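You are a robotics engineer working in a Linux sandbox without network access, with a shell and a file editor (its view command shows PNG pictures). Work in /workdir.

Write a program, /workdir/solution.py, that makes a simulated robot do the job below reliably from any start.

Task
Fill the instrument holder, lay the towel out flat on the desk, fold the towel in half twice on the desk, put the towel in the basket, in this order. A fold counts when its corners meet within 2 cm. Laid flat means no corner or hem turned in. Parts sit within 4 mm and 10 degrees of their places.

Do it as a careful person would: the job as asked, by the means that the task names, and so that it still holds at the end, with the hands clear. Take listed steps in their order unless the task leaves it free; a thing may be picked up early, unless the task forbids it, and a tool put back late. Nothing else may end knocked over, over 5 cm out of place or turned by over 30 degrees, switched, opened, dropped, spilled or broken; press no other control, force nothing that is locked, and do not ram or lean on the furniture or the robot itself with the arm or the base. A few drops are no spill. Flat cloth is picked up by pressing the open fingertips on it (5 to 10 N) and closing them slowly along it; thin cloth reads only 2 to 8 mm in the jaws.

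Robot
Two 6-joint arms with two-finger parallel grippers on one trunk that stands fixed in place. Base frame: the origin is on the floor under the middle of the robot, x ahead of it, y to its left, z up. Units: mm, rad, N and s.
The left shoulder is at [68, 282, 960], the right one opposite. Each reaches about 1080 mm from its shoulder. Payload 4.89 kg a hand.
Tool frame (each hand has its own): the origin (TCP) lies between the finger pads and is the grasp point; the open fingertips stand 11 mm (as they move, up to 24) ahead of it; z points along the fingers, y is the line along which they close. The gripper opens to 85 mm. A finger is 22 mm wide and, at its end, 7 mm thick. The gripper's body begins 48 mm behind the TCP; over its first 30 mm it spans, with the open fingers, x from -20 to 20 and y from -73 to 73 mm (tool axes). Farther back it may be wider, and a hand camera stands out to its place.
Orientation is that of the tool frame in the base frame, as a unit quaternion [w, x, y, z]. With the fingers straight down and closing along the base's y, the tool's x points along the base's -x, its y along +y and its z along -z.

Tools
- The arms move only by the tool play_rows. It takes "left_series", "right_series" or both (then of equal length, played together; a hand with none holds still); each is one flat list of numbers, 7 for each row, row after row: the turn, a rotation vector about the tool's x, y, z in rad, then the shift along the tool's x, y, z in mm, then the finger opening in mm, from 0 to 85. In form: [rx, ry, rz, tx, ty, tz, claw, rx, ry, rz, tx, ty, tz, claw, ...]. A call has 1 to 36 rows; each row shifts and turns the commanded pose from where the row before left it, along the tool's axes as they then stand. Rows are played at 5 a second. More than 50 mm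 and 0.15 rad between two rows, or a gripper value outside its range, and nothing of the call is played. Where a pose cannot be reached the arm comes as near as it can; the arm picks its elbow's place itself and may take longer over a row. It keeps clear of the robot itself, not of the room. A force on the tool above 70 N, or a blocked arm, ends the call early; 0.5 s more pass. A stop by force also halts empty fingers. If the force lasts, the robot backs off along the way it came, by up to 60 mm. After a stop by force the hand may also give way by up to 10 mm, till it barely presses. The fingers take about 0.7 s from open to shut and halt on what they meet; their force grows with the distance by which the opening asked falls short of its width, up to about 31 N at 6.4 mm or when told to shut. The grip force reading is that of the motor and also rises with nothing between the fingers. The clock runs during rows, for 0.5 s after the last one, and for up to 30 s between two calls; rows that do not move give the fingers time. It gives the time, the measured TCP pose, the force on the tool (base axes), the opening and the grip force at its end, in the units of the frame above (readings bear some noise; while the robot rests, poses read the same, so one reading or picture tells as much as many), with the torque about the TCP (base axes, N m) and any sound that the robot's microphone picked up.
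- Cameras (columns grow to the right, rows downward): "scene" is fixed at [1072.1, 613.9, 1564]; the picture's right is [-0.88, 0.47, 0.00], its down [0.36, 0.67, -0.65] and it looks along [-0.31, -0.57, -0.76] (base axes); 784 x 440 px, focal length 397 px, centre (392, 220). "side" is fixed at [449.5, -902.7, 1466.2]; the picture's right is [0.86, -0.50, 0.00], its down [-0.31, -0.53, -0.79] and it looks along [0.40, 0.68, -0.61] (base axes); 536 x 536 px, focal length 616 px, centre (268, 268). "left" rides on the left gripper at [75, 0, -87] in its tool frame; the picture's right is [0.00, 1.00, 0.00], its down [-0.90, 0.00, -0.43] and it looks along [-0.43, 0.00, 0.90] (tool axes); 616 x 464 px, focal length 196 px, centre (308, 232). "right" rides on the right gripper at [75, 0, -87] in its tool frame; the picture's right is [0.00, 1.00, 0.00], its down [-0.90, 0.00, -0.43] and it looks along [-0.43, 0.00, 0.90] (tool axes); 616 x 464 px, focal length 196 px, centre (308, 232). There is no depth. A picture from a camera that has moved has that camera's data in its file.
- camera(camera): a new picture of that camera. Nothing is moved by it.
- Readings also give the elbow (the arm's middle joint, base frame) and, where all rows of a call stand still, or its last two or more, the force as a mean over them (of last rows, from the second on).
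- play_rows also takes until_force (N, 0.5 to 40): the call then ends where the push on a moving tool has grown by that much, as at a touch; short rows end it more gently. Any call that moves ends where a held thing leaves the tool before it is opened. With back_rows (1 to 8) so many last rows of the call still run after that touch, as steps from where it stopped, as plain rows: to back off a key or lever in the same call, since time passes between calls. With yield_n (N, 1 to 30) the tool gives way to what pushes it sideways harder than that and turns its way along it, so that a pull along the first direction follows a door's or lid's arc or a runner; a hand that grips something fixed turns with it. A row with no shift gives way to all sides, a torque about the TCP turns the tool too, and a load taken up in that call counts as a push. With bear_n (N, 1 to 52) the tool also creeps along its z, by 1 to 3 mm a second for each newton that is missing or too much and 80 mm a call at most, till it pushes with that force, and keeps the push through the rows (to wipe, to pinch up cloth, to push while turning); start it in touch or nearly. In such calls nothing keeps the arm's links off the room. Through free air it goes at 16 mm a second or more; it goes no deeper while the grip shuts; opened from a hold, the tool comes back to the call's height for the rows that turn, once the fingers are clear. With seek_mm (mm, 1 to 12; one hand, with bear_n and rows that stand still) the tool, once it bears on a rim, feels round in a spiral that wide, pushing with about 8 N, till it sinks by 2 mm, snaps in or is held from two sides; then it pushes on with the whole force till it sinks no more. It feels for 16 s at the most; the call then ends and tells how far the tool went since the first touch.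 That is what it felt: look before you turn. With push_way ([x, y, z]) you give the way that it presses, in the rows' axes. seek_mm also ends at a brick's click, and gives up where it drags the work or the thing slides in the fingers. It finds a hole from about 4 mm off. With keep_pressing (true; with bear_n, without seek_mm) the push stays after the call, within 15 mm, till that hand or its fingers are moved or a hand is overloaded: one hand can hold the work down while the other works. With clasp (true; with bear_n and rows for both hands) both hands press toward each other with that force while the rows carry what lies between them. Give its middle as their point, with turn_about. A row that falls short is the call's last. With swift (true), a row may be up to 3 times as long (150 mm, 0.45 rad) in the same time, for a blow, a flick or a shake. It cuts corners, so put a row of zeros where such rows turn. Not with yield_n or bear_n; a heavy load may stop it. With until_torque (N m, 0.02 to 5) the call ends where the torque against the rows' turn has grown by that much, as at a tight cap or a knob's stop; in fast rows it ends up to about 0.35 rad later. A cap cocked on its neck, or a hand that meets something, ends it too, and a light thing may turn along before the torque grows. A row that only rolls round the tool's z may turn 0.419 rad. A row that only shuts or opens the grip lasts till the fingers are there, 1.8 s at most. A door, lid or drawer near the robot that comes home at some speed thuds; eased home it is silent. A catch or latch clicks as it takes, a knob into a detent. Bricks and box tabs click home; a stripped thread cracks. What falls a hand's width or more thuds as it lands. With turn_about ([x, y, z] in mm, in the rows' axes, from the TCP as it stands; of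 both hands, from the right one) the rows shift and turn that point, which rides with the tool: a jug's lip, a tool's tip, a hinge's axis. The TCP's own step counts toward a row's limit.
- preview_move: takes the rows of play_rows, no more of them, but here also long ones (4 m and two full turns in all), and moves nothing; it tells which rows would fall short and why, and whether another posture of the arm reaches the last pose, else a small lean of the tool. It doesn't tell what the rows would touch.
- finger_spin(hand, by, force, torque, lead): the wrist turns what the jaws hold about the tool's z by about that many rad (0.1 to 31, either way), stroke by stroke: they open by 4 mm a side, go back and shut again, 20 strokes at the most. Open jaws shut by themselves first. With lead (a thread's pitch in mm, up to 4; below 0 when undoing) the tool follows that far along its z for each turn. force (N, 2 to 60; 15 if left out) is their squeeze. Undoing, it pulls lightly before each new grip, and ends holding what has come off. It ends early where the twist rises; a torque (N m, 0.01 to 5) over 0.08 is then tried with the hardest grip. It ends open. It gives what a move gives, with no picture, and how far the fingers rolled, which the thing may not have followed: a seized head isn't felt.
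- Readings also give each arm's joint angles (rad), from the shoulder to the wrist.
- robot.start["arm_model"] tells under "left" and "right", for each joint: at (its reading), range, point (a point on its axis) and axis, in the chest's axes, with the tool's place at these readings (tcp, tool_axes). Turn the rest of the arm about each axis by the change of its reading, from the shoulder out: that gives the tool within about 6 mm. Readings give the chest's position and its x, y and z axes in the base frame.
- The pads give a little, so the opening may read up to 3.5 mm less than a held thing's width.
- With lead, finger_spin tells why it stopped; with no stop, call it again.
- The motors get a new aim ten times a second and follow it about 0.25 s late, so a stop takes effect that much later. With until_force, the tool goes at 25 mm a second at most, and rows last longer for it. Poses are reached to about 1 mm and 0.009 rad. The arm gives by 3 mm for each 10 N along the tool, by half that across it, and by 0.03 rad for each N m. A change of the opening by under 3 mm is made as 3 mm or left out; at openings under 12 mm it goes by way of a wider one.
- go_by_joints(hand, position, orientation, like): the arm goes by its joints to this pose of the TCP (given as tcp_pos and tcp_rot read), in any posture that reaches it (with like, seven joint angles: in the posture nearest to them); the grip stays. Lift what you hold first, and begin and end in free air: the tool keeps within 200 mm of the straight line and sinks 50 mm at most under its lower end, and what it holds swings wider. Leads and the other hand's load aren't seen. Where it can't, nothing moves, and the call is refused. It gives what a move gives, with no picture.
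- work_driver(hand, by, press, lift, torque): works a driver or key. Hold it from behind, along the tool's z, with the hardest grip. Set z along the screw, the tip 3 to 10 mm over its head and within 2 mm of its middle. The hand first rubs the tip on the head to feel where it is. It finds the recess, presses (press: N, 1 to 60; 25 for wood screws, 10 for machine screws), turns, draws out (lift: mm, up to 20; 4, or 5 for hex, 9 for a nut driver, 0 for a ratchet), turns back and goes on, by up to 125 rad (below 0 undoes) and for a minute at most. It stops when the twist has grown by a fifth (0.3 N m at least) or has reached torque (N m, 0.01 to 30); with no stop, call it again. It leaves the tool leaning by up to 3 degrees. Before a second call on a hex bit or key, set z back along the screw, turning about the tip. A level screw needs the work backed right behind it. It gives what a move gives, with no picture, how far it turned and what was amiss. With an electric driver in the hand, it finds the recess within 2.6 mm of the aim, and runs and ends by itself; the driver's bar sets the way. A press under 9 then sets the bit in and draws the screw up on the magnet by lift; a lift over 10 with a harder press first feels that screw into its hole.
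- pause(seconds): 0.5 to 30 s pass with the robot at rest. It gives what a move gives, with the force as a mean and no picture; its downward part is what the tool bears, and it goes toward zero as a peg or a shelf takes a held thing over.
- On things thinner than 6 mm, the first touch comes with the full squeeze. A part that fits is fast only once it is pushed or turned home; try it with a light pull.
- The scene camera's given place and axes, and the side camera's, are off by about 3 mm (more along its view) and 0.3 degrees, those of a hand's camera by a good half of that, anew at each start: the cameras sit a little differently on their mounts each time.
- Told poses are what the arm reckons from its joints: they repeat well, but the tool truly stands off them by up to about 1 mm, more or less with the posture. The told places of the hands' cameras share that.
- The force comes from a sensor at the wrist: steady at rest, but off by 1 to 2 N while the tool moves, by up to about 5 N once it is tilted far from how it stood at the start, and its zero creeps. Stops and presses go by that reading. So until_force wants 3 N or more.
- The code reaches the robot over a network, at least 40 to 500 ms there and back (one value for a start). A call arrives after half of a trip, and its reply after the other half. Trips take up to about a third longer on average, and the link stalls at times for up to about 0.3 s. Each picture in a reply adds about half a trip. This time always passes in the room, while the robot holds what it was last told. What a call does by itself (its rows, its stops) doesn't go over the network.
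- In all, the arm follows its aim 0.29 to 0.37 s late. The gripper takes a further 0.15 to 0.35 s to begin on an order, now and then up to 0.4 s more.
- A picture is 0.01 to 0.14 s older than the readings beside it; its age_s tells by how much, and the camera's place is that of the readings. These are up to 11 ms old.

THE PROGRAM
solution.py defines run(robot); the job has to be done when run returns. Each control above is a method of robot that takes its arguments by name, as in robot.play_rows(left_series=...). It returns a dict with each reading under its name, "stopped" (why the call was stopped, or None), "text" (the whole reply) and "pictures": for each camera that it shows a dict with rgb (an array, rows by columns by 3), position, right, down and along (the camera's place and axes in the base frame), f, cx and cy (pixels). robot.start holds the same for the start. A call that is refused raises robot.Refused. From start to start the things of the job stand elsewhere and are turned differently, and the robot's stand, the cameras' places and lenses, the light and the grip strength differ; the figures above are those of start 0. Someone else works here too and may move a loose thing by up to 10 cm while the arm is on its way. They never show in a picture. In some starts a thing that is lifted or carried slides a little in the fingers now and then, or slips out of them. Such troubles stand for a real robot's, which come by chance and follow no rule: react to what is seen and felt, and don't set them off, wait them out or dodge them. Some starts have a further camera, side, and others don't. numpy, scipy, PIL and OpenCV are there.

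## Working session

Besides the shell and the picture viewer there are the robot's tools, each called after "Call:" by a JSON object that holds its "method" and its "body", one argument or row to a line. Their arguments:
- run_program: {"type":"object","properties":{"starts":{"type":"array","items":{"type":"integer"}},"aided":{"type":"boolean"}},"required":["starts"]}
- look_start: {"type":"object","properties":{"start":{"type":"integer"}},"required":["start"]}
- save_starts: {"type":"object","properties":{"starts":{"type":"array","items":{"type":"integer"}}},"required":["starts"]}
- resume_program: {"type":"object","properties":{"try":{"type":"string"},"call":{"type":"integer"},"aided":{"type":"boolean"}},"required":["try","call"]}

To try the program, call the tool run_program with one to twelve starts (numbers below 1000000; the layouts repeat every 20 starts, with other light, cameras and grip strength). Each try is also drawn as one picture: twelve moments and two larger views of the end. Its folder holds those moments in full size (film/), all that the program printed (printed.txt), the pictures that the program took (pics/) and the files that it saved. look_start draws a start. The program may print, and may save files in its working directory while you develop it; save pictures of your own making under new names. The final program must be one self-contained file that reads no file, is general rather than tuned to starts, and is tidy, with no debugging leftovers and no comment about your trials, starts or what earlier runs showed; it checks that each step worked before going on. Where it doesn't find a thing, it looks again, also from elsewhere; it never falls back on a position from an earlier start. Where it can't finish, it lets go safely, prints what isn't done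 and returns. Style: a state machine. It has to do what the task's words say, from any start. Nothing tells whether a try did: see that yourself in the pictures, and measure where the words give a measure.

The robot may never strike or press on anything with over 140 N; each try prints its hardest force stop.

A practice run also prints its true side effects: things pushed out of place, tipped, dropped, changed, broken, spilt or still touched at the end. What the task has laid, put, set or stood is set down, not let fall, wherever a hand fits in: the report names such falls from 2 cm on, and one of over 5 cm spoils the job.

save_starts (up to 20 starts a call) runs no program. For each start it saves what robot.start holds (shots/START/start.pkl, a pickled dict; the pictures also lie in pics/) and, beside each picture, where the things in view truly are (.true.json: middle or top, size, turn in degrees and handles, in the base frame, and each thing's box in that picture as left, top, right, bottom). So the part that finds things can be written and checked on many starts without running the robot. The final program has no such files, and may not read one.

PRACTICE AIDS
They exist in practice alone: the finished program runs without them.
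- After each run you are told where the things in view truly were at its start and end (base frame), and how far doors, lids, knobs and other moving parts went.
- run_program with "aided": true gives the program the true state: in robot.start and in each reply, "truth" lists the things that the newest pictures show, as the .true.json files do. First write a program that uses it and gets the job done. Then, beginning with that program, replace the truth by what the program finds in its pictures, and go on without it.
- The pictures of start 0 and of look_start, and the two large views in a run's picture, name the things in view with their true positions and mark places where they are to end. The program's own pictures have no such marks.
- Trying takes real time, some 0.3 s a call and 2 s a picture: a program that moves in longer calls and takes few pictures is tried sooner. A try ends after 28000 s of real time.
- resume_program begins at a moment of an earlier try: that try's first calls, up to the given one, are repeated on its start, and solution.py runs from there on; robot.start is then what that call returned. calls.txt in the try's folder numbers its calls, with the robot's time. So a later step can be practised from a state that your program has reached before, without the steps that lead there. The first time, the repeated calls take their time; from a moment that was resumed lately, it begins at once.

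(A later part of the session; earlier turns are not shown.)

View /workdir/v/sc0.png

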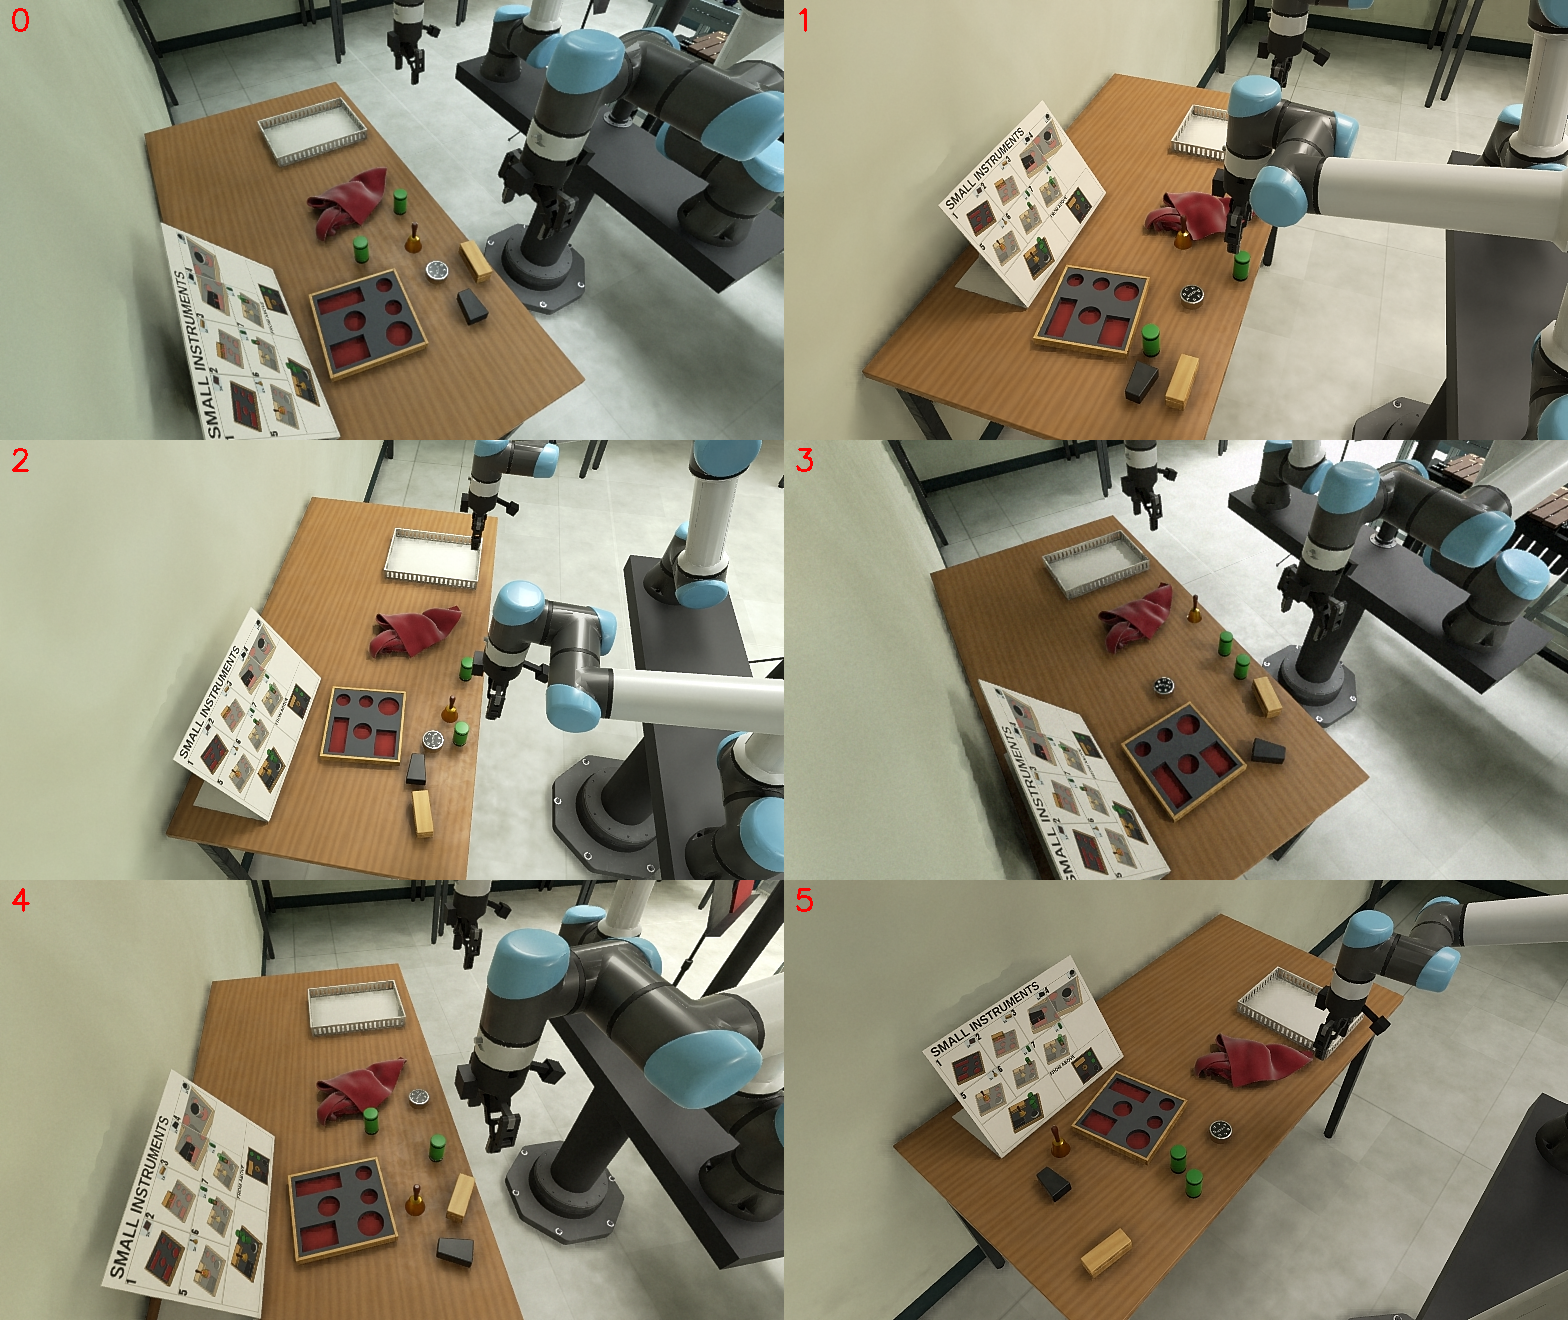

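View /workdir/v/sc6.png

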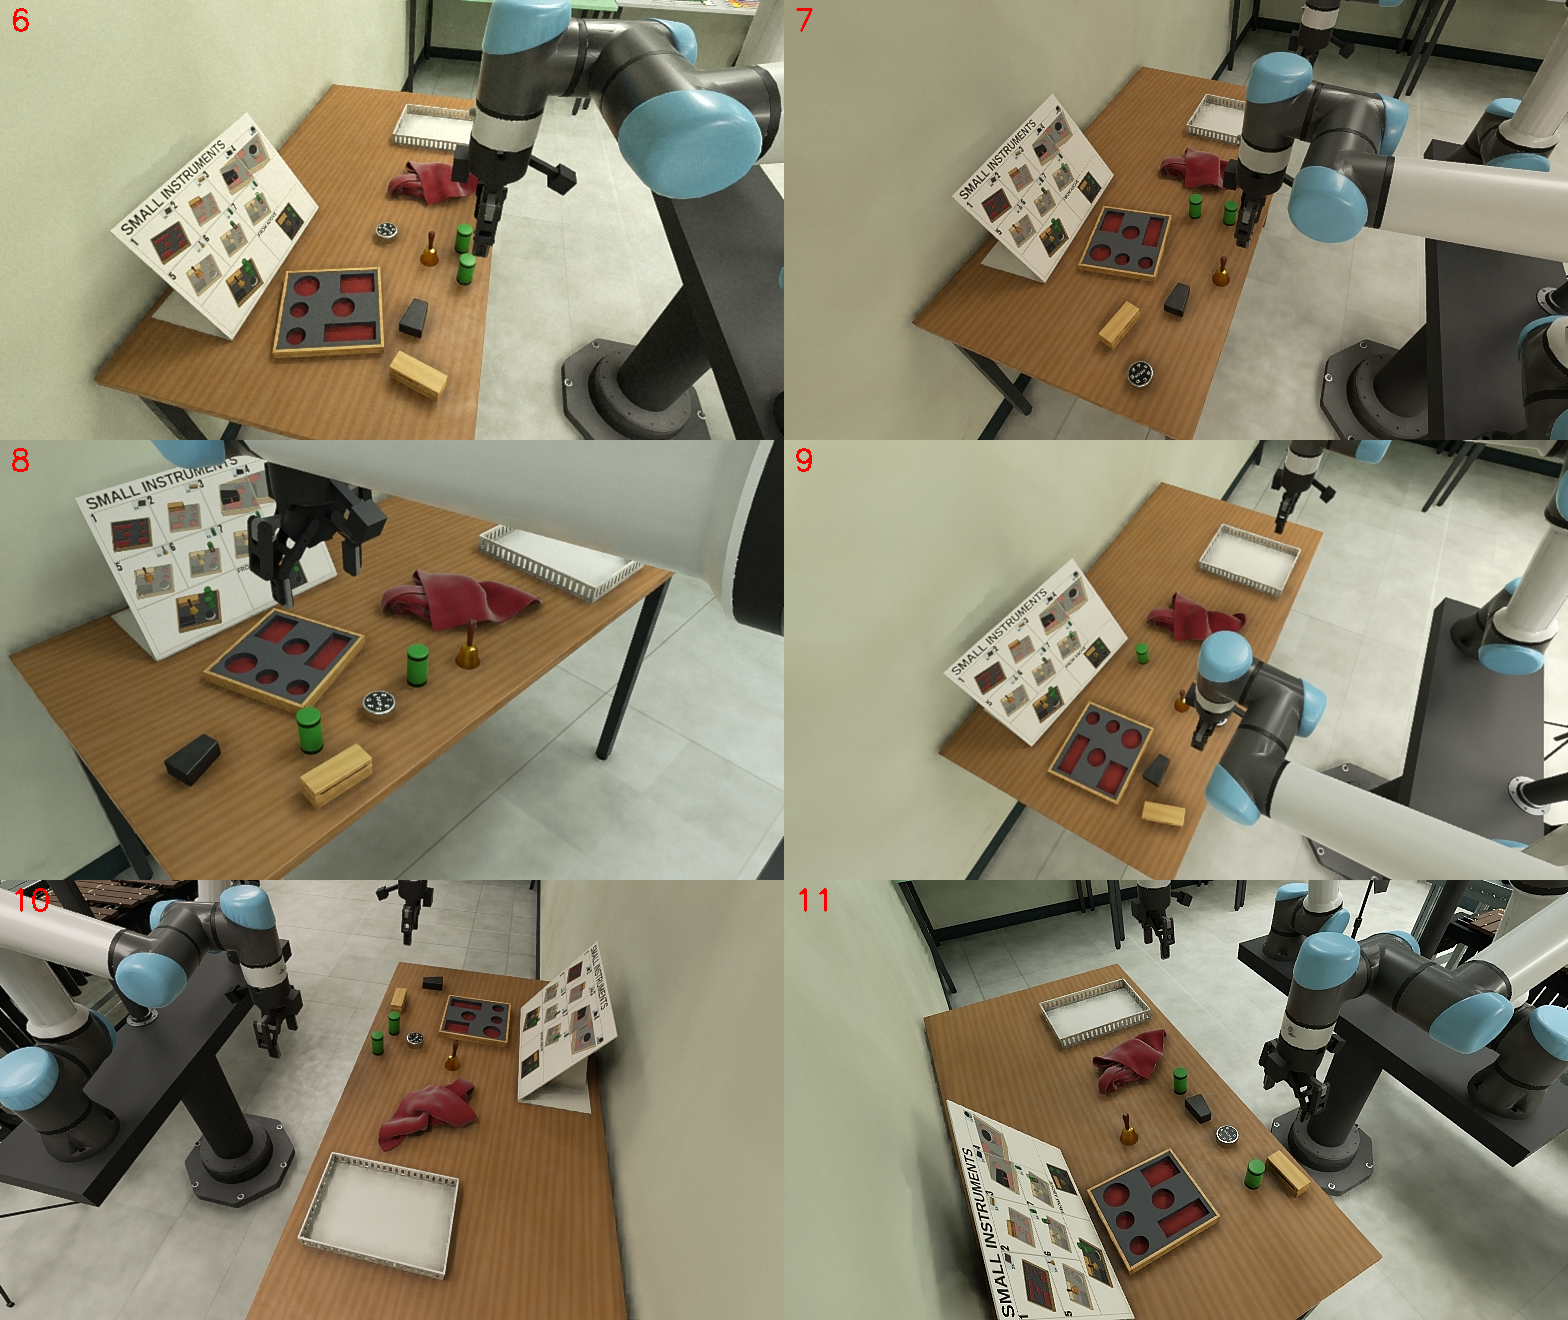

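View /workdir/v/sc12.png

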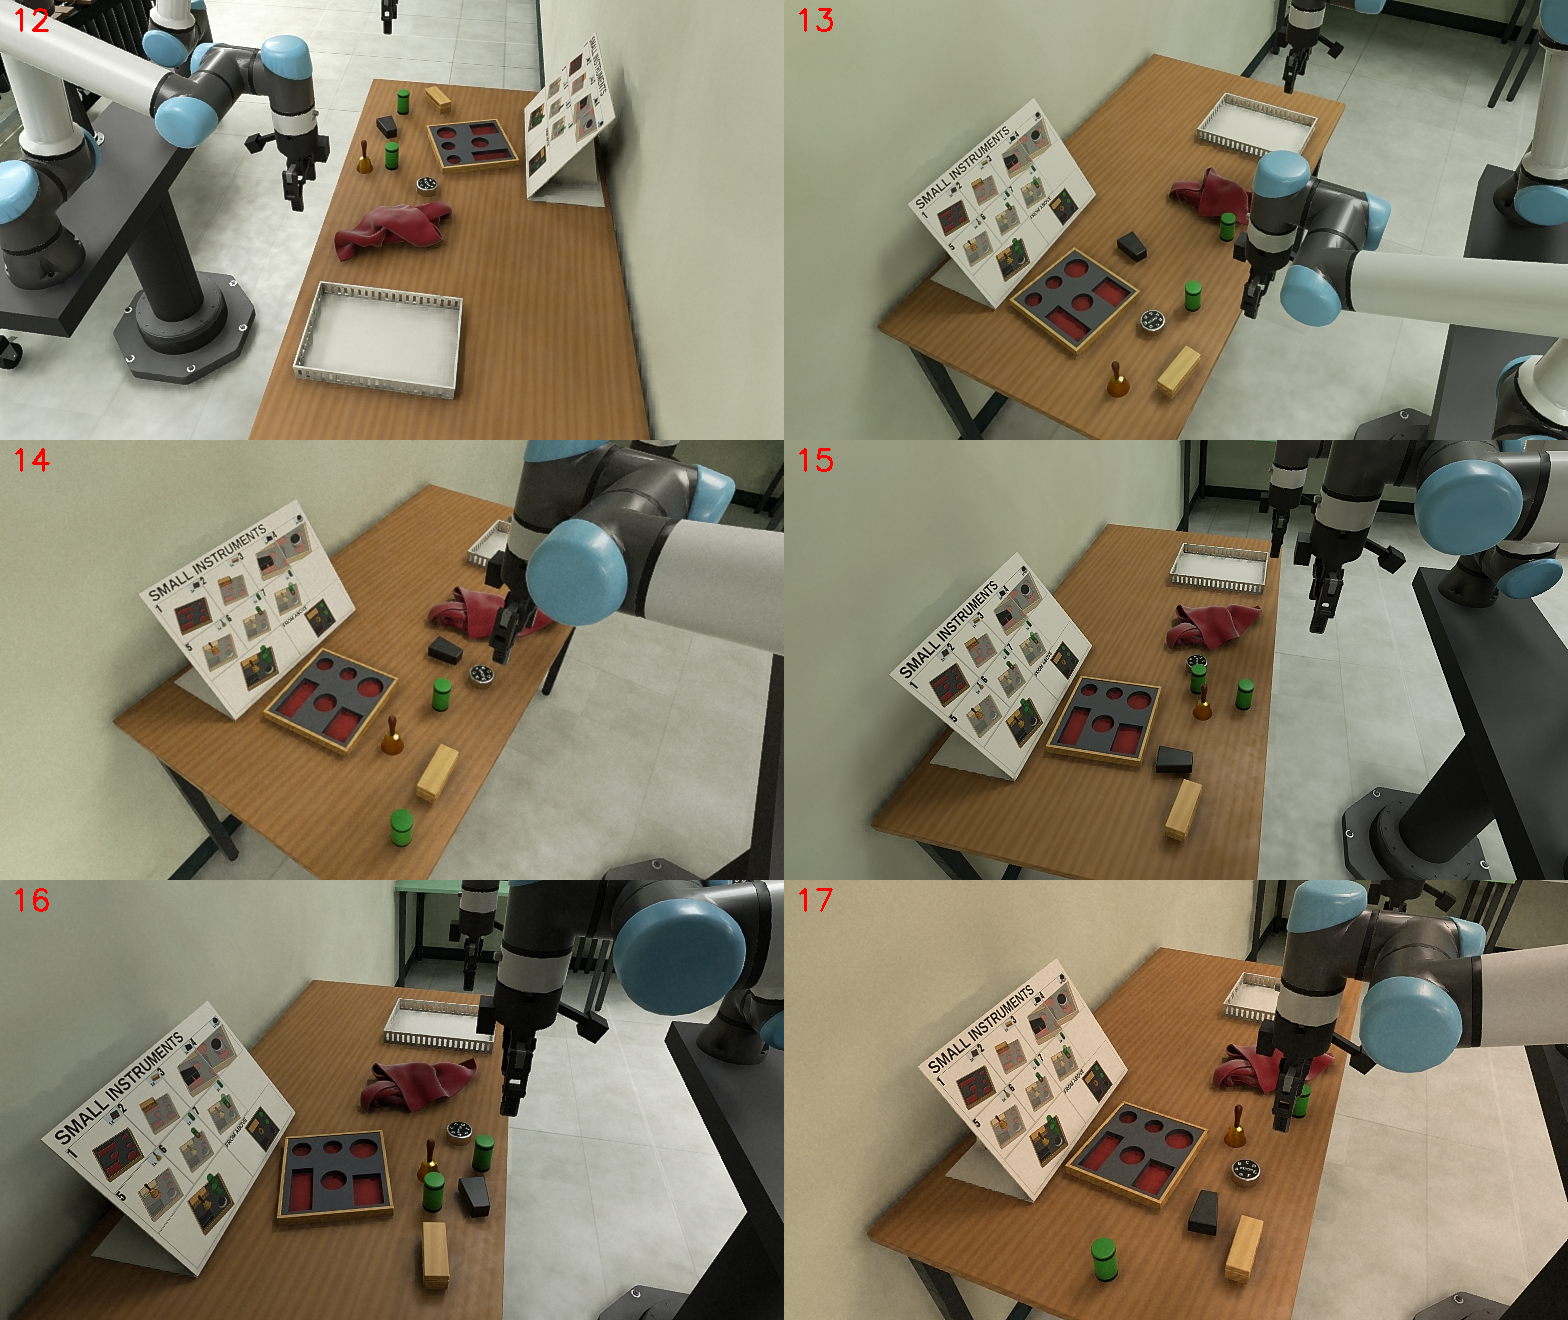

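```bash
python3 -c "
import importlib.metadata as m
print(sorted((d.metadata['Name'],d.version) for d in m.distributions()))"
```

```text
[('PyOpenGL', '3.1.10'), ('absl-py', '2.2.2'), ('etils', '1.12.0'), ('fsspec', '2024.12.0'), ('glfw', '2.10.0'), ('importlib_resources', '6.4.4'), ('mujoco', '3.10.0'), ('numpy', '2.3.5'), ('opencv-python-headless', '4.12.0.88'), ('pillow', '12.3.0'), ('scipy', '1.16.1'), ('typing_extensions', '4.15.0'), ('zipp', '3.21.0')]
```

```bash
cd /workdir && mkdir -p dev && cat > dev/base0.py <<'EOF'
import time, pickle
import numpy as np, cv2
from scipy.spatial.transform import Rotation as Rot

def down(yaw=0.0, lean=0.0, roll=0.0):
    """fingers down; yaw about base z; lean about tool y; roll about tool x"""
    return Rot.from_euler('z', yaw) * Rot.from_quat([0, 1, 0, 0]) * Rot.from_euler('y', lean)* Rot.from_euler('x', roll)

class Bot:
    def __init__(s, robot):
        s.r = robot; s.last = robot.start; s.n = 0
        s.claw = {h: 85.0 if robot.start[h+'_grip_width']>80 else (0.0 if robot.start[h+'_finger_force']>5 else robot.start[h+'_grip_width']) for h in ('left', 'right')}
    def pos(s, h): return np.array(s.last[h + '_tcp_pos'], float)
    def rot(s, h):
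        w, x, y, z = s.last[h + '_tcp_rot']; return Rot.from_quat([x, y, z, w])
    def rows(s, h, poses):
        p, R = s.pos(h), s.rot(h); out = []
        for q, S, c in poses:
            out += list((R.inv() * S).as_rotvec()) + list(R.inv().apply(q - p)) + [c]
            p, R = q, S
        return [float(v) for v in out]
    def play(s, paths, **kw):
        n = len(next(iter(paths.values())))
        for k in range(0, n, 36):
            a = {h + '_series': s.rows(h, P[k:k + 36]) for h, P in paths.items()}
            t = time.time()
            s.last = s.r.play_rows(**a, **kw)
            for h, P in paths.items():
                s.claw[h] = P[min(n, k + 36) - 1][2]
                print('play', h, len(P[k:k+36]), 'rt %.1f' % (time.time() - t), 'clock', s.last['clock'], 'want', np.round(P[min(n, k + 36) - 1][0],1), 'got', s.pos(h), 'F', s.last[h + '_force'], 'w', s.last[h + '_grip_width'], s.last[h+'_finger_force'], s.last['stopped'], list(s.last['pictures']))
            if s.last['stopped']: break
        return s.last
    def move(s, goals, step=40, turn=0.14, still=0, **kw):
        n = 1; G = {}
        for h, (p, R, c) in goals.items():
            p = s.pos(h) if p is None else np.array(p, float); R = s.rot(h) if R is None else R; c = s.claw[h] if c is None else c
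            G[h] = (p, R, c)
            n = max(n, int(np.ceil(np.linalg.norm(p - s.pos(h)) / step)), int(np.ceil((s.rot(h).inv() * R).magnitude() / turn)))
        paths = {}
        for h, (p, R, c) in G.items():
            p0, R0 = s.pos(h), s.rot(h); v = (R0.inv() * R).as_rotvec()
            paths[h] = [(p0 + (p - p0) * t, R0 * Rot.from_rotvec(v * t), c) for t in np.arange(1, n + 1) / n] + [(p, R, c)] * still
        return s.play(paths, **kw)
    def go(s, h, p=None, R=None, c=None, **kw): return s.move({h: (p, R, c)}, **kw)
    def snap(s, cam, name=None):
        t = time.time()
        r = s.r.camera(camera=cam); s.n += 1
        p = dict(r['pictures'][cam]); p['truth'] = r.get('truth'); p['cam']=cam
        p['state'] = {k: v for k, v in s.last.items() if k not in ('pictures', 'text', 'truth','arm_model')}
        pickle.dump(p, open('%s.pkl' % (name or 's%02d_%s' % (s.n, cam)), 'wb'))
        print('snap', s.n, cam, 'rt %.1f' % (time.time() - t), [k for k in r if k not in ('pictures',)] if s.n==1 else '')
        for t in p['truth'] or []:
            if t['name']=='towel': print('   towel', t['own_corners'], t['lies_open'], t['top_z'])
        return p
EOF
cat dev/base0.py > solution.py; cat >> solution.py <<'EOF'

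def run(robot):
    b = Bot(robot)
    r=b.go('left', [900, 230, 950], down(0, 0.0))
    print(r['text'])
    b.snap('left')
    b.go('left', [980, 230, 930], down(0, 0.44)); b.snap('left')
    b.go('left', [920, 230, 900], down(0, 0.44)); b.snap('left')
    b.go('left', [900, 260, 960], down(0, -0.5)); b.snap('left')
    b.go('left', [750, 200, 930], down(0, 0)); b.snap('left')
    b.go('left', [750, 200, 930], down(0, -0.44)); b.snap('left')
    b.go('left', [500, 500, 1000], down(0, 0))
    b.go('right', [880, -120, 900], down(0, 0)); b.snap('right')
    b.go('right', [880, -120, 900], down(0, -0.44)); b.snap('right')
    b.go('right', [700, -200, 830], down(0, 0)); b.snap('right')
    b.snap('scene'); b.snap('side')
EOF
```

```text
(no output)
```

Call:
{"method": "run_program", "body": {
  "starts": [0],
  "aided": true
}}

```text
start 0: the program ran to its end; ended at 21 s after 21 calls; force stops 0; side effects: none; picture: runs/002_start0/film.png
truly, at the start (base frame, mm): instrument holder middle [930.0, 225.0, 751.0], turned 172.0 degrees; tone block middle [628.0, 214.0, 758.0], turned -99.0 degrees; cowbell middle [707.0, 308.0, 755.0], turned -95.0 degrees; pitch pipe middle [725.0, 195.0, 752.0], turned 58.0 degrees; hand bell middle [730.0, 91.0, 786.0], turned 91.0 degrees; tube shaker middle [863.0, 63.0, 775.0], turned 53.0 degrees; tube shaker middle [701.0, -33.0, 775.0], turned -143.0 degrees; towel middle [820.0, -117.0, 762.0], its own corners [[878.0, -129.0, 743.0], [927.0, -27.0, 747.0], [822.0, -31.0, 746.0], [679.0, -220.0, 743.0]], 23% lying open; desk top [940.0, -100.0, 740.0], turned -90.0 degrees; basket top [790.0, -470.0, 744.0], turned -90.0 degrees; basket middle [790.0, -470.0, 760.0], turned -90.0 degrees
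truly, at the end (base frame, mm): instrument holder middle [930.0, 225.0, 751.0], turned 172.0 degrees; tone block middle [628.0, 214.0, 758.0], turned -99.0 degrees; cowbell middle [707.0, 308.0, 755.0], turned -95.0 degrees; pitch pipe middle [725.0, 195.0, 752.0], turned 58.0 degrees; hand bell middle [730.0, 91.0, 786.0], turned 91.0 degrees; tube shaker middle [863.0, 63.0, 775.0], turned 53.0 degrees; tube shaker middle [701.0, -33.0, 775.0], turned -143.0 degrees; towel middle [820.0, -117.0, 762.0], its own corners [[878.0, -129.0, 743.0], [927.0, -27.0, 747.0], [822.0, -31.0, 746.0], [679.0, -220.0, 743.0]], 23% lying open; desk top [940.0, -100.0, 740.0], turned -90.0 degrees; basket top [790.0, -470.0, 744.0], turned -90.0 degrees; basket middle [790.0, -470.0, 760.0], turned -90.0 degrees
.0, 743.0], [927.0, -27.0, 747.0], [822.0, -31.0, 746.0], [679.0, -220.0, 743.0]] 0.23 802.0
play left 4 rt 1.2 clock 4.0 want [980. 230. 930.] got [913.4 229.5 946.5] F [0.2, 0.4, 0.0] w 85.1 0.0 None []
snap 2 left rt 1.3 
   towel [[878.0, -129.0, 743.0], [927.0, -27.0, 747.0], [822.0, -31.0, 746.0], [679.0, -220.0, 743.0]] 0.23 802.0
play left 3 rt 0.8 clock 5.2 want [920. 230. 900.] got [912.3 229.9 945.7] F [0.9, -0.1, 0.1] w 85.1 0.1 None []
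snap 3 left rt 2.4 
   towel [[878.0, -129.0, 743.0], [927.0, -27.0, 747.0], [822.0, -31.0, 746.0], [679.0, -220.0, 743.0]] 0.23 802.0
play left 5 rt 1.3 clock 7.2 want [900. 260. 960.] got [900.2 259.8 960.4] F [-0.3, -0.8, -1.0] w 85.1 0.1 None []
snap 4 left rt 1.2 
   towel [[878.0, -129.0, 743.0], [927.0, -27.0, 747.0], [822.0, -31.0, 746.0], [679.0, -220.0, 743.0]] 0.23 802.0
play left 5 rt 1.1 clock 9.2 want [750. 200. 930.] got [749.8 200.5 930.4] F [0.2, 0.4, 0.1] w 85.1 0.0 None []
snap 5 left rt 1.1 
   towel [[878.0, -129.0, 743.0], [927.0, -27.0, 747.0], [822.0, -31.0, 746.0], [679.0, -220.0, 743.0]] 0.23 802.0
play left 4 rt 1.0 clock 10.9 want [750. 200. 930.] got [750.7 199.5 929.6] F [-0.6, 0.3, -0.8] w 85.1 0.2 None []
snap 6 left rt 1.7 
   towel [[878.0, -129.0, 743.0], [927.0, -27.0, 747.0], [822.0, -31.0, 746.0], [679.0, -220.0, 743.0]] 0.23 802.0
play left 10 rt 1.6 clock 13.9 want [ 500.  500. 1000.] got [ 498.5  498.9 1000.1] F [0.7, -0.5, 0.0] w 85.1 0.1 None []
play right 10 rt 1.7 clock 16.6 want [ 880. -120.  900.] got [ 880.3 -120.5  900.3] F [0.3, 0.2, -0.2] w 85.1 0.0 None []
snap 7 right rt 1.6 
   towel [[878.0, -129.0, 743.0], [927.0, -27.0, 747.0], [822.0, -31.0, 746.0], [679.0, -220.0, 743.0]] 0.23 802.0
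play right 4 rt 1.2 clock 18.4 want [ 880. -120.  900.] got [ 880.1 -120.2  899.5] F [-0.5, 0.5, 0.3] w 85.1 0.0 None []
snap 8 right rt 1.2 
   towel [[878.0, -129.0, 743.0], [927.0, -27.0, 747.0], [822.0, -31.0, 746.0], [679.0, -220.0, 743.0]] 0.23 802.0
play right 6 rt 1.7 clock 20.6 want [ 700. -200.  830.] got [ 700.4 -200.2  828.9] F [0.3, 0.0, 0.0] w 85.1 0.1 None []
snap 9 right rt 1.3 
   towel [[878.0, -129.0, 743.0], [927.0, -27.0, 747.0], [822.0, -31.0, 746.0], [679.0, -220.0, 743.0]] 0.23 802.0
snap 10 scene rt 1.3 
   towel [[878.0, -129.0, 743.0], [927.0, -27.0, 747.0], [822.0, -31.0, 746.0], [679.0, -220.0, 743.0]] 0.23 802.0
snap 11 side rt 1.4 
   towel [[878.0, -129.0, 743.0], [927.0, -27.0, 747.0], [822.0, -31.0, 746.0], [679.0, -220.0, 743.0]] 0.23 802.0
```

```bash
cd /workdir; ls; ls -R tries 2>/dev/null | head -70
```

```text
dev
pics
runs
shots
solution.py
start0
v
```

```bash
cd /workdir; ls -R runs/002_start0 | head -70; head -40 runs/002_start0/printed.txt; cat runs/002_start0/calls.txt | cut -c1-200
cat > dev/mont.py <<'EOF'
import sys,cv2,numpy as np,pickle
def load(f):
    if f.endswith('.pkl'): return np.ascontiguousarray(pickle.load(open(f,'rb'))['rgb'][:,:,::-1])
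    return cv2.imread(f)
def mont(ims,cols,out,labels=None,scale=1):
    H=max(i.shape[0] for i in ims); W=max(i.shape[1] for i in ims)
    rows=(len(ims)+cols-1)//cols
    M=np.zeros((rows*H,cols*W,3),np.uint8)
    for k,i in enumerate(ims):
        if i.ndim==2: i=cv2.cvtColor(i,cv2.COLOR_GRAY2BGR)
        y,x=k//cols*H,k%cols*W; M[y:y+i.shape[0],x:x+i.shape[1]]=i
        if labels: cv2.putText(M,labels[k],(x+4,y+int(14/min(1,scale))),0,0.5/min(1,scale),(0,255,255),1 if scale>0.7 else 2)
    if scale!=1: M=cv2.resize(M,None,fx=scale,fy=scale,interpolation=cv2.INTER_AREA if scale<1 else cv2.INTER_CUBIC)
    cv2.imwrite(out,M)
if __name__=='__main__':
    out,cols,scale=sys.argv[1],int(sys.argv[2]),float(sys.argv[3]); fs=sys.argv[4:]
    mont([load(f) for f in fs],cols,out,['/'.join(f.split('/')[-2:])[-36:] for f in fs],scale)
EOF
python3 dev/mont.py v/a.png 3 1 runs/002_start0/s0[1-9]*.pkl
```

```text
runs/002_start0:
calls.txt
film
film.png
pics
printed.txt
s01_left.pkl
s02_left.pkl
s03_left.pkl
s04_left.pkl
s05_left.pkl
s06_left.pkl
s07_right.pkl
s08_right.pkl
s09_right.pkl
s10_scene.pkl
s11_side.pkl
solution.py

runs/002_start0/film:
00_0s.png
01_0s.png
02_5s.png
03_5s.png
04_11s.png
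05_11s.png
06_17s.png
07_17s.png
08_21s.png
09_21s.png
10_21s.png
11_21s.png

runs/002_start0/pics:
000_left.json
000_left.png
000_right.json
000_right.png
000_scene.json
000_scene.png
000_side.json
000_side.png
002_left.json
002_left.png
004_left.json
004_left.png
007_left.json
007_left.png
009_left.json
009_left.png
011_left.json
011_left.png
014_left.json
014_left.png
018_right.json
018_right.png
020_right.json
020_right.png
022_right.json
022_right.png
023_scene.json
023_scene.png
024_side.json
024_side.png
play left 8 rt 1.8 clock 2.4 want [900. 230. 950.] got [900.1 229.2 950.7] F [-0.1, -0.4, -0.3] w 85.1 0.1 None []
clock: 2.4
left_tcp_pos: [900.1, 229.2, 950.7]
left_tcp_rot: [-0.001, 0.0, 1.0, 0.0]
left_force: [-0.1, -0.4, -0.3]
left_moment: [0.04, -0.01, -0.01]
left_grip_width: 85.1
left_finger_force: 0.1
left_joint angles: [0.066, 1.009, 0.0, 0.546, 1.553, 1.571, 0.066]
left_elbow: [418.1, 388.9, 1185.8]
right_tcp_pos: [540.4, -290.5, 984.9]
right_tcp_rot: [0.0, -0.001, 1.0, 0.0]
right_force: [0.1, -0.3, -0.1]
right_moment: [0.04, 0.0, 0.0]
right_grip_width: 85.1
right_finger_force: 0.0
right_joint angles: [-0.009, 0.047, 0.0, 1.937, 1.984, 1.571, -0.01]
right_elbow: [80.0, -413.1, 1385.0]
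left joints allow a turn about the tool's z of: [2.967, -2.967]
chest position: [-0.1, -0.2, 959.8]
chest axes: [[1.0, -0.0001, 0.0], [0.0001, 1.0, 0.0001], [0.0, -0.0001, 1.0]]
snap 1 left rt 1.4 ['stopped', 'text', 'taken', 'truth']
   towel [[878.0, -129.0, 743.0], [927.0, -27.0, 747.0], [822.0, -31.0, 746.0], [679.0, -220.0, 743.0]] 0.23 802.0
play left 4 rt 1.2 clock 4.0 want [980. 230. 930.] got [913.4 229.5 946.5] F [0.2, 0.4, 0.0] w 85.1 0.0 None []
snap 2 left rt 1.3 
   towel [[878.0, -129.0, 743.0], [927.0, -27.0, 747.0], [822.0, -31.0, 746.0], [679.0, -220.0, 743.0]] 0.23 802.0
play left 3 rt 0.8 clock 5.2 want [920. 230. 900.] got [912.3 229.9 945.7] F [0.9, -0.1, 0.1] w 85.1 0.1 None []
snap 3 left rt 2.4 
   towel [[878.0, -129.0, 743.0], [927.0, -27.0, 747.0], [822.0, -31.0, 746.0], [679.0, -220.0, 743.0]] 0.23 802.0
play left 5 rt 1.3 clock 7.2 want [900. 260. 960.] got [900.2 259.8 960.4] F [-0.3, -0.8, -1.0] w 85.1 0.1 None []
snap 4 left rt 1.2 
   towel [[878.0, -129.0, 743.0], [927.0, -27.0, 747.0], [822.0, -31.0, 746.0], [679.0, -220.0, 743.0]] 0.23 802.0
play left 5 rt 1.1 clock 9.2 want [750. 200. 930.] got [749.8 200.5 930.4] F [0.2, 0.4, 0.1] w 85.1 0.0 None []
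snap 5 left rt 1.1 
   towel [[878.0, -129.0, 743.0], [927.0, -27.0, 747.0], [822.0, -31.0, 746.0], [679.0, -220.0, 743.0]] 0.23 802.0
play left 4 rt 1.0 clock 10.9 want [750. 200. 930.] got [750.7 199.5 929.6] F [-0.6, 0.3, -0.8] w 85.1 0.2 None []
snap 6 left rt 1.7 
   towel [[878.0, -129.0, 743.0], [927.0, -27.0, 747.0], [822.0, -31.0, 746.0], [679.0, -220.0, 743.0]] 0.23 802.0
play left 10 rt 1.6 clock 13.9 want [ 500.  500. 1000.] got [ 498.5  498.9 1000.1] F [0.7, -0.5, 0.0] w 85.1 0.1 None []
play right 10 rt 1.7 clock 16.6 want [ 880. -120.  900.] got [ 880.3 -120.5  900.3] F [0.3, 0.2, -0.2] w 85.1 0.0 None []
1 2.4 s play_rows
2 2.5 s camera
3 4.0 s play_rows
4 4.1 s camera
5 5.2 s play_rows
6 5.3 s camera
7 7.2 s play_rows
8 7.3 s camera
9 9.2 s play_rows
10 9.3 s camera
11 10.9 s play_rows
12 11.0 s camera
13 13.9 s play_rows
14 16.6 s play_rows
15 16.8 s camera
16 18.4 s play_rows
17 18.5 s camera
18 20.6 s play_rows
19 20.7 s camera
20 20.9 s camera
21 21.1 s camera
```

View /workdir/v/a.png

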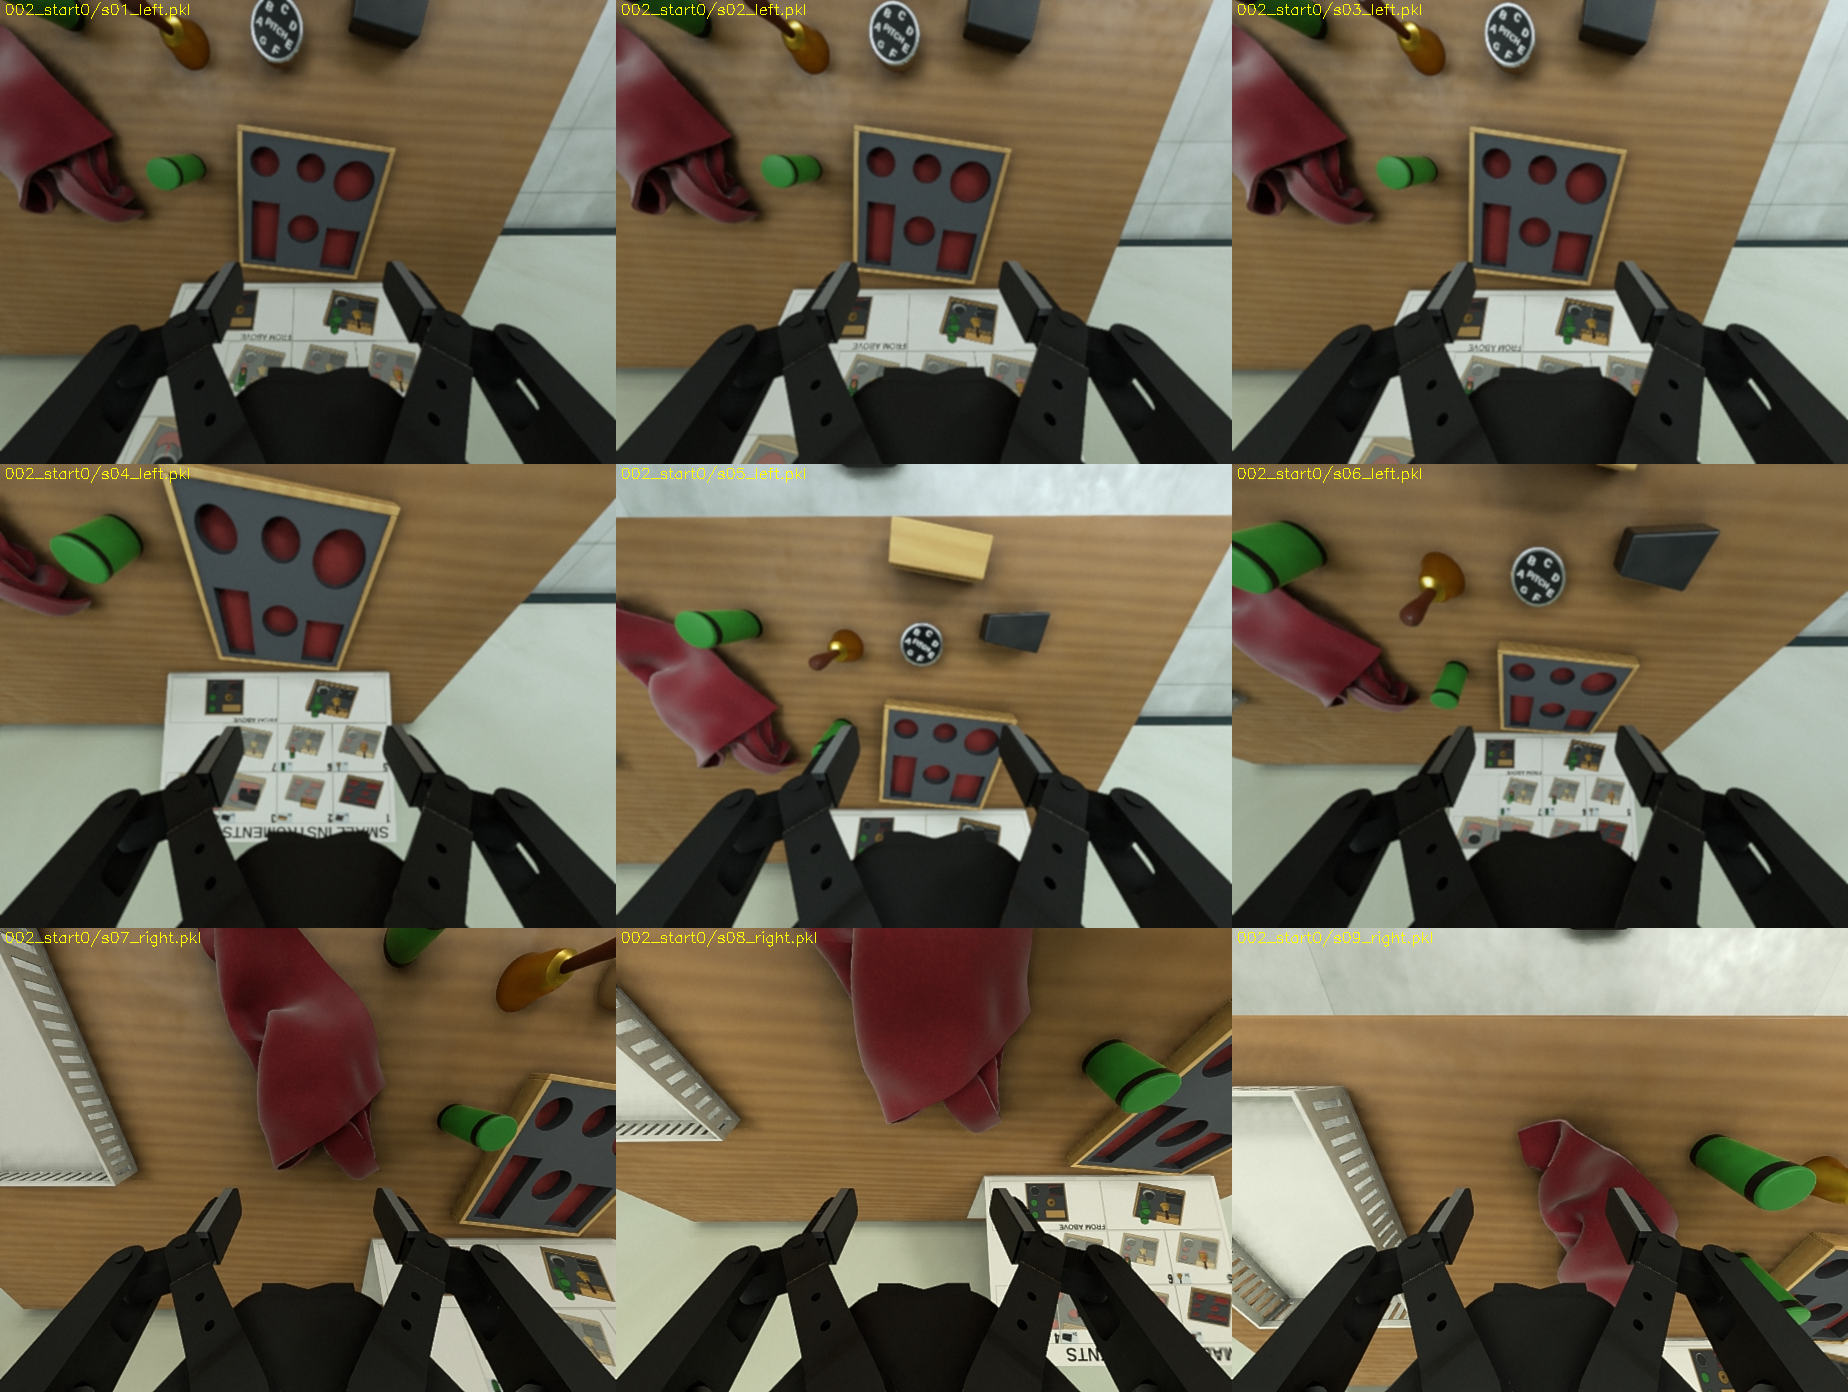

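```bash
cd /workdir && cat dev/base0.py > solution.py; cat >> solution.py <<'EOF'

def towel(r):
    return [t for t in r['truth'] if t['name']=='towel'][0]
def run(robot):
    b = Bot(robot)
    T = towel(robot.start); C = np.array(T['own_corners'])
    b.go('left', [500, 500, 1000], down(0, 0))
    b.go('right', [800, -130, 900], down(0, 0)); b.snap('right')
    c = C[3]; d = np.array(T['centre'])-c; d[2]=0; d/=np.linalg.norm(d)
    g = c+25*d; yaw=np.arctan2(d[1],d[0])
    b.go('right', [g[0],g[1],830], down(yaw), 60); b.snap('right')
    b.go('right', [g[0],g[1],745], step=10, until_force=5); b.snap('right')
    print(b.last['text'])
    p,R=b.pos('right'),b.rot('right')
    b.play({'right':[(p,R,c) for c in (50,40,30,20,10,0,0,0)]}, bear_n=6); b.snap('right')
    print(b.last['text'])
    b.go('right', [g[0]+30,g[1]+20,900], step=25); b.snap('side')
    b.go('right', [720,-150,1200], step=25); b.snap('side'); b.snap('scene'); b.snap('right')
    b.last=robot.pause(seconds=2); print(b.last['text']); b.snap('side')
EOF
```

```text
(no output)
```

Call:
{"method": "run_program", "body": {
  "starts": [6],
  "aided": true
}}

```text
start 6: the program ran to its end; ended at 26 s after 17 calls; force stops 0; side effects: trap towel is still touched; picture: runs/003_start6/film.png
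truly, at the start (base frame, mm): instrument holder middle [908.0, 352.0, 751.0], turned 17.0 degrees; tone block middle [703.0, 457.0, 758.0], turned -16.0 degrees; cowbell middle [732.0, 333.0, 755.0], turned -97.0 degrees; pitch pipe middle [852.0, 105.0, 752.0], turned 155.0 degrees; hand bell middle [734.0, 156.0, 786.0], turned 105.0 degrees; tube shaker middle [647.0, 198.0, 775.0], turned 69.0 degrees; tube shaker middle [664.0, 104.0, 775.0], turned 94.0 degrees; towel middle [769.0, -125.0, 764.0], its own corners [[826.0, -143.0, 743.0], [880.0, -45.0, 749.0], [773.0, -32.0, 746.0], [612.0, -228.0, 757.0]], 24% lying open; desk top [940.0, -50.0, 740.0], turned -90.0 degrees; basket top [790.0, -420.0, 744.0], turned -90.0 degrees; basket middle [790.0, -420.0, 760.0], turned -90.0 degrees
truly, at the end (base frame, mm): instrument holder middle [908.0, 352.0, 751.0], turned 17.0 degrees; tone block middle [703.0, 457.0, 758.0], turned -16.0 degrees; cowbell middle [732.0, 333.0, 755.0], turned -97.0 degrees; pitch pipe middle [852.0, 105.0, 752.0], turned 155.0 degrees; hand bell middle [734.0, 156.0, 786.0], turned 105.0 degrees; tube shaker middle [647.0, 198.0, 775.0], turned 69.0 degrees; tube shaker middle [664.0, 104.0, 775.0], turned 94.0 degrees; towel middle [742.0, -139.0, 957.0], its own corners [[682.0, -104.0, 787.0], [793.0, -163.0, 744.0], [663.0, -158.0, 969.0], [696.0, -154.0, 1191.0]], 12% lying open; desk top [940.0, -50.0, 740.0], turned -90.0 degrees; basket top [790.0, -420.0, 744.0], turned -90.0 degrees
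 -0.001, 1.0, 0.0]
left_force: [-0.1, -0.1, -0.2]
left_mean force: [-0.03, -0.14, -0.28]
left_moment: [0.01, -0.02, 0.01]
left_grip_width: 85.1
left_finger_force: 0.0
left_joint angles: [-0.485, -0.093, 0.0, 2.03, 1.939, 1.571, -0.483]
left_elbow: [29.1, 396.0, 1383.2]
right_tcp_pos: [633.1, -214.2, 767.5]
right_tcp_rot: [0.001, -0.286, 0.958, 0.001]
right_force: [-0.9, 1.2, 5.4]
right_mean force: [-1.14, 1.58, 7.17]
right_moment: [0.09, 0.04, -0.03]
right_grip_width: 6.8
right_finger_force: 13.3
right_joint angles: [0.12, 0.604, 0.0, 1.84, 2.447, 1.567, -0.459]
right_elbow: [299.0, -384.0, 1310.0]
right joints allow a turn about the tool's z of: [3.491, -2.443]
chest position: [-0.1, 0.1, 959.9]
chest axes: [[1.0, 0.0, 0.0001], [0.0, 1.0, -0.0001], [-0.0001, 0.0001, 1.0]]
play right 6 rt 5.5 clock 17.8 want [ 662.9 -194.3  900. ] got [ 661.8 -195.2  897.2] F [0.3, -0.2, -0.6] w 6.8 13.0 None []
snap 5 side rt 1.9 
   towel [[826.0, -143.0, 743.0], [880.0, -45.0, 749.0], [764.0, -33.0, 750.0], [638.0, -199.0, 888.0]] 0.21 888.0
play right 13 rt 8.3 clock 21.7 want [ 720. -150. 1200.] got [ 720.3 -150.2 1200.2] F [-0.2, -0.3, -0.6] w 6.8 12.8 None []
snap 6 side rt 2.7 
   towel [[710.0, -88.0, 786.0], [792.0, -154.0, 743.0], [684.0, -145.0, 961.0], [696.0, -154.0, 1191.0]] 0.12 1191.0
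snap 7 scene rt 2.3 
   towel [[685.0, -98.0, 787.0], [793.0, -164.0, 743.0], [664.0, -162.0, 970.0], [696.0, -154.0, 1191.0]] 0.12 1191.0
snap 8 right rt 1.8 
   towel [[681.0, -106.0, 787.0], [793.0, -163.0, 744.0], [655.0, -156.0, 972.0], [696.0, -154.0, 1191.0]] 0.12 1191.0
clock: 25.6
left_tcp_pos: [500.3, 500.4, 1000.4]
left_tcp_rot: [0.0, -0.001, 1.0, 0.001]
left_force: [0.0, -0.2, -0.4]
left_mean force: [-0.04, -0.13, -0.3]
left_moment: [0.02, 0.0, 0.01]
left_grip_width: 85.1
left_finger_force: 0.0
left_joint angles: [-0.485, -0.093, 0.0, 2.03, 1.939, 1.571, -0.483]
left_elbow: [29.1, 396.0, 1383.2]
right_tcp_pos: [720.4, -150.4, 1200.6]
right_tcp_rot: [0.001, -0.286, 0.958, 0.0]
right_force: [-0.4, -0.2, -0.8]
right_mean force: [-0.37, -0.13, -0.78]
right_moment: [0.0, -0.06, -0.02]
right_grip_width: 6.8
right_finger_force: 11.5
right_joint angles: [0.199, 0.567, 0.0, 0.682, 1.251, 1.569, -0.382]
right_elbow: [282.0, -368.0, 1318.9]
chest position: [0.0, -0.0, 959.9]
chest axes: [[1.0, 0.0, 0.0], [0.0, 1.0, 0.0], [0.0, 0.0, 1.0]]
snap 9 side rt 1.5 
   towel [[690.0, -100.0, 786.0], [793.0, -163.0, 744.0], [666.0, -156.0, 968.0], [696.0, -154.0, 1191.0]] 0.12 1191.0
```

```bash
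cd /workdir; d=$(ls -d runs/* | tail -1); grep -v -E '^(left_|right_|chest|clock)' $d/printed.txt; python3 dev/mont.py v/a.png 3 0.8 $d/s*.pkl
```

```text
play left 6 rt 1.3 clock 2.0 want [ 500.  500. 1000.] got [ 500.   500.6 1000.2] F [-0.1, 0.0, -0.2] w 85.1 0.0 None []
play right 7 rt 1.4 clock 4.4 want [ 800. -130.  900.] got [ 800.2 -129.8  899.8] F [-0.2, 0.0, -0.2] w 85.1 0.0 None []
snap 1 right rt 1.5 ['stopped', 'text', 'taken', 'truth']
   towel [[826.0, -143.0, 743.0], [880.0, -45.0, 749.0], [773.0, -32.0, 746.0], [612.0, -228.0, 757.0]] 0.24 800.0
play right 5 rt 1.2 clock 6.7 want [ 632.9 -214.3  830. ] got [ 633.4 -214.5  828.8] F [0.0, -0.3, 0.2] w 60.0 0.1 None []
snap 2 right rt 2.2 
   towel [[826.0, -143.0, 743.0], [880.0, -45.0, 749.0], [773.0, -32.0, 746.0], [612.0, -228.0, 757.0]] 0.24 800.0
play right 9 rt 5.3 clock 11.0 want [ 632.9 -214.3  745. ] got [ 633.2 -214.6  762.3] F [-0.3, -0.4, 3.0] w 60.4 1.0 stopped in row 9 (right hand): the force on the tool changed by as much as was asked; the commanded pose now lies on the row's line, as far along as the tool got []
snap 3 right rt 1.6 
   towel [[826.0, -143.0, 743.0], [880.0, -45.0, 749.0], [773.0, -32.0, 747.0], [610.0, -231.0, 751.0]] 0.24 800.0
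right joints allow a turn about the tool's z of: [3.491, -2.443]
stopped in row 9 (right hand): the force on the tool changed by as much as was asked; the commanded pose now lies on the row's line, as far along as the tool got
play right 8 rt 8.1 clock 15.3 want [ 633.2 -214.6  762.3] got [ 633.1 -214.2  767.5] F [-0.9, 1.2, 5.4] w 6.8 13.3 None []
snap 4 right rt 2.4 
   towel [[826.0, -143.0, 743.0], [880.0, -45.0, 749.0], [773.0, -32.0, 747.0], [611.0, -224.0, 761.0]] 0.23 800.0
right joints allow a turn about the tool's z of: [3.491, -2.443]
play right 6 rt 5.5 clock 17.8 want [ 662.9 -194.3  900. ] got [ 661.8 -195.2  897.2] F [0.3, -0.2, -0.6] w 6.8 13.0 None []
snap 5 side rt 1.9 
   towel [[826.0, -143.0, 743.0], [880.0, -45.0, 749.0], [764.0, -33.0, 750.0], [638.0, -199.0, 888.0]] 0.21 888.0
play right 13 rt 8.3 clock 21.7 want [ 720. -150. 1200.] got [ 720.3 -150.2 1200.2] F [-0.2, -0.3, -0.6] w 6.8 12.8 None []
snap 6 side rt 2.7 
   towel [[710.0, -88.0, 786.0], [792.0, -154.0, 743.0], [684.0, -145.0, 961.0], [696.0, -154.0, 1191.0]] 0.12 1191.0
snap 7 scene rt 2.3 
   towel [[685.0, -98.0, 787.0], [793.0, -164.0, 743.0], [664.0, -162.0, 970.0], [696.0, -154.0, 1191.0]] 0.12 1191.0
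snap 8 right rt 1.8 
   towel [[681.0, -106.0, 787.0], [793.0, -163.0, 744.0], [655.0, -156.0, 972.0], [696.0, -154.0, 1191.0]] 0.12 1191.0
snap 9 side rt 1.5 
   towel [[690.0, -100.0, 786.0], [793.0, -163.0, 744.0], [666.0, -156.0, 968.0], [696.0, -154.0, 1191.0]] 0.12 1191.0
```

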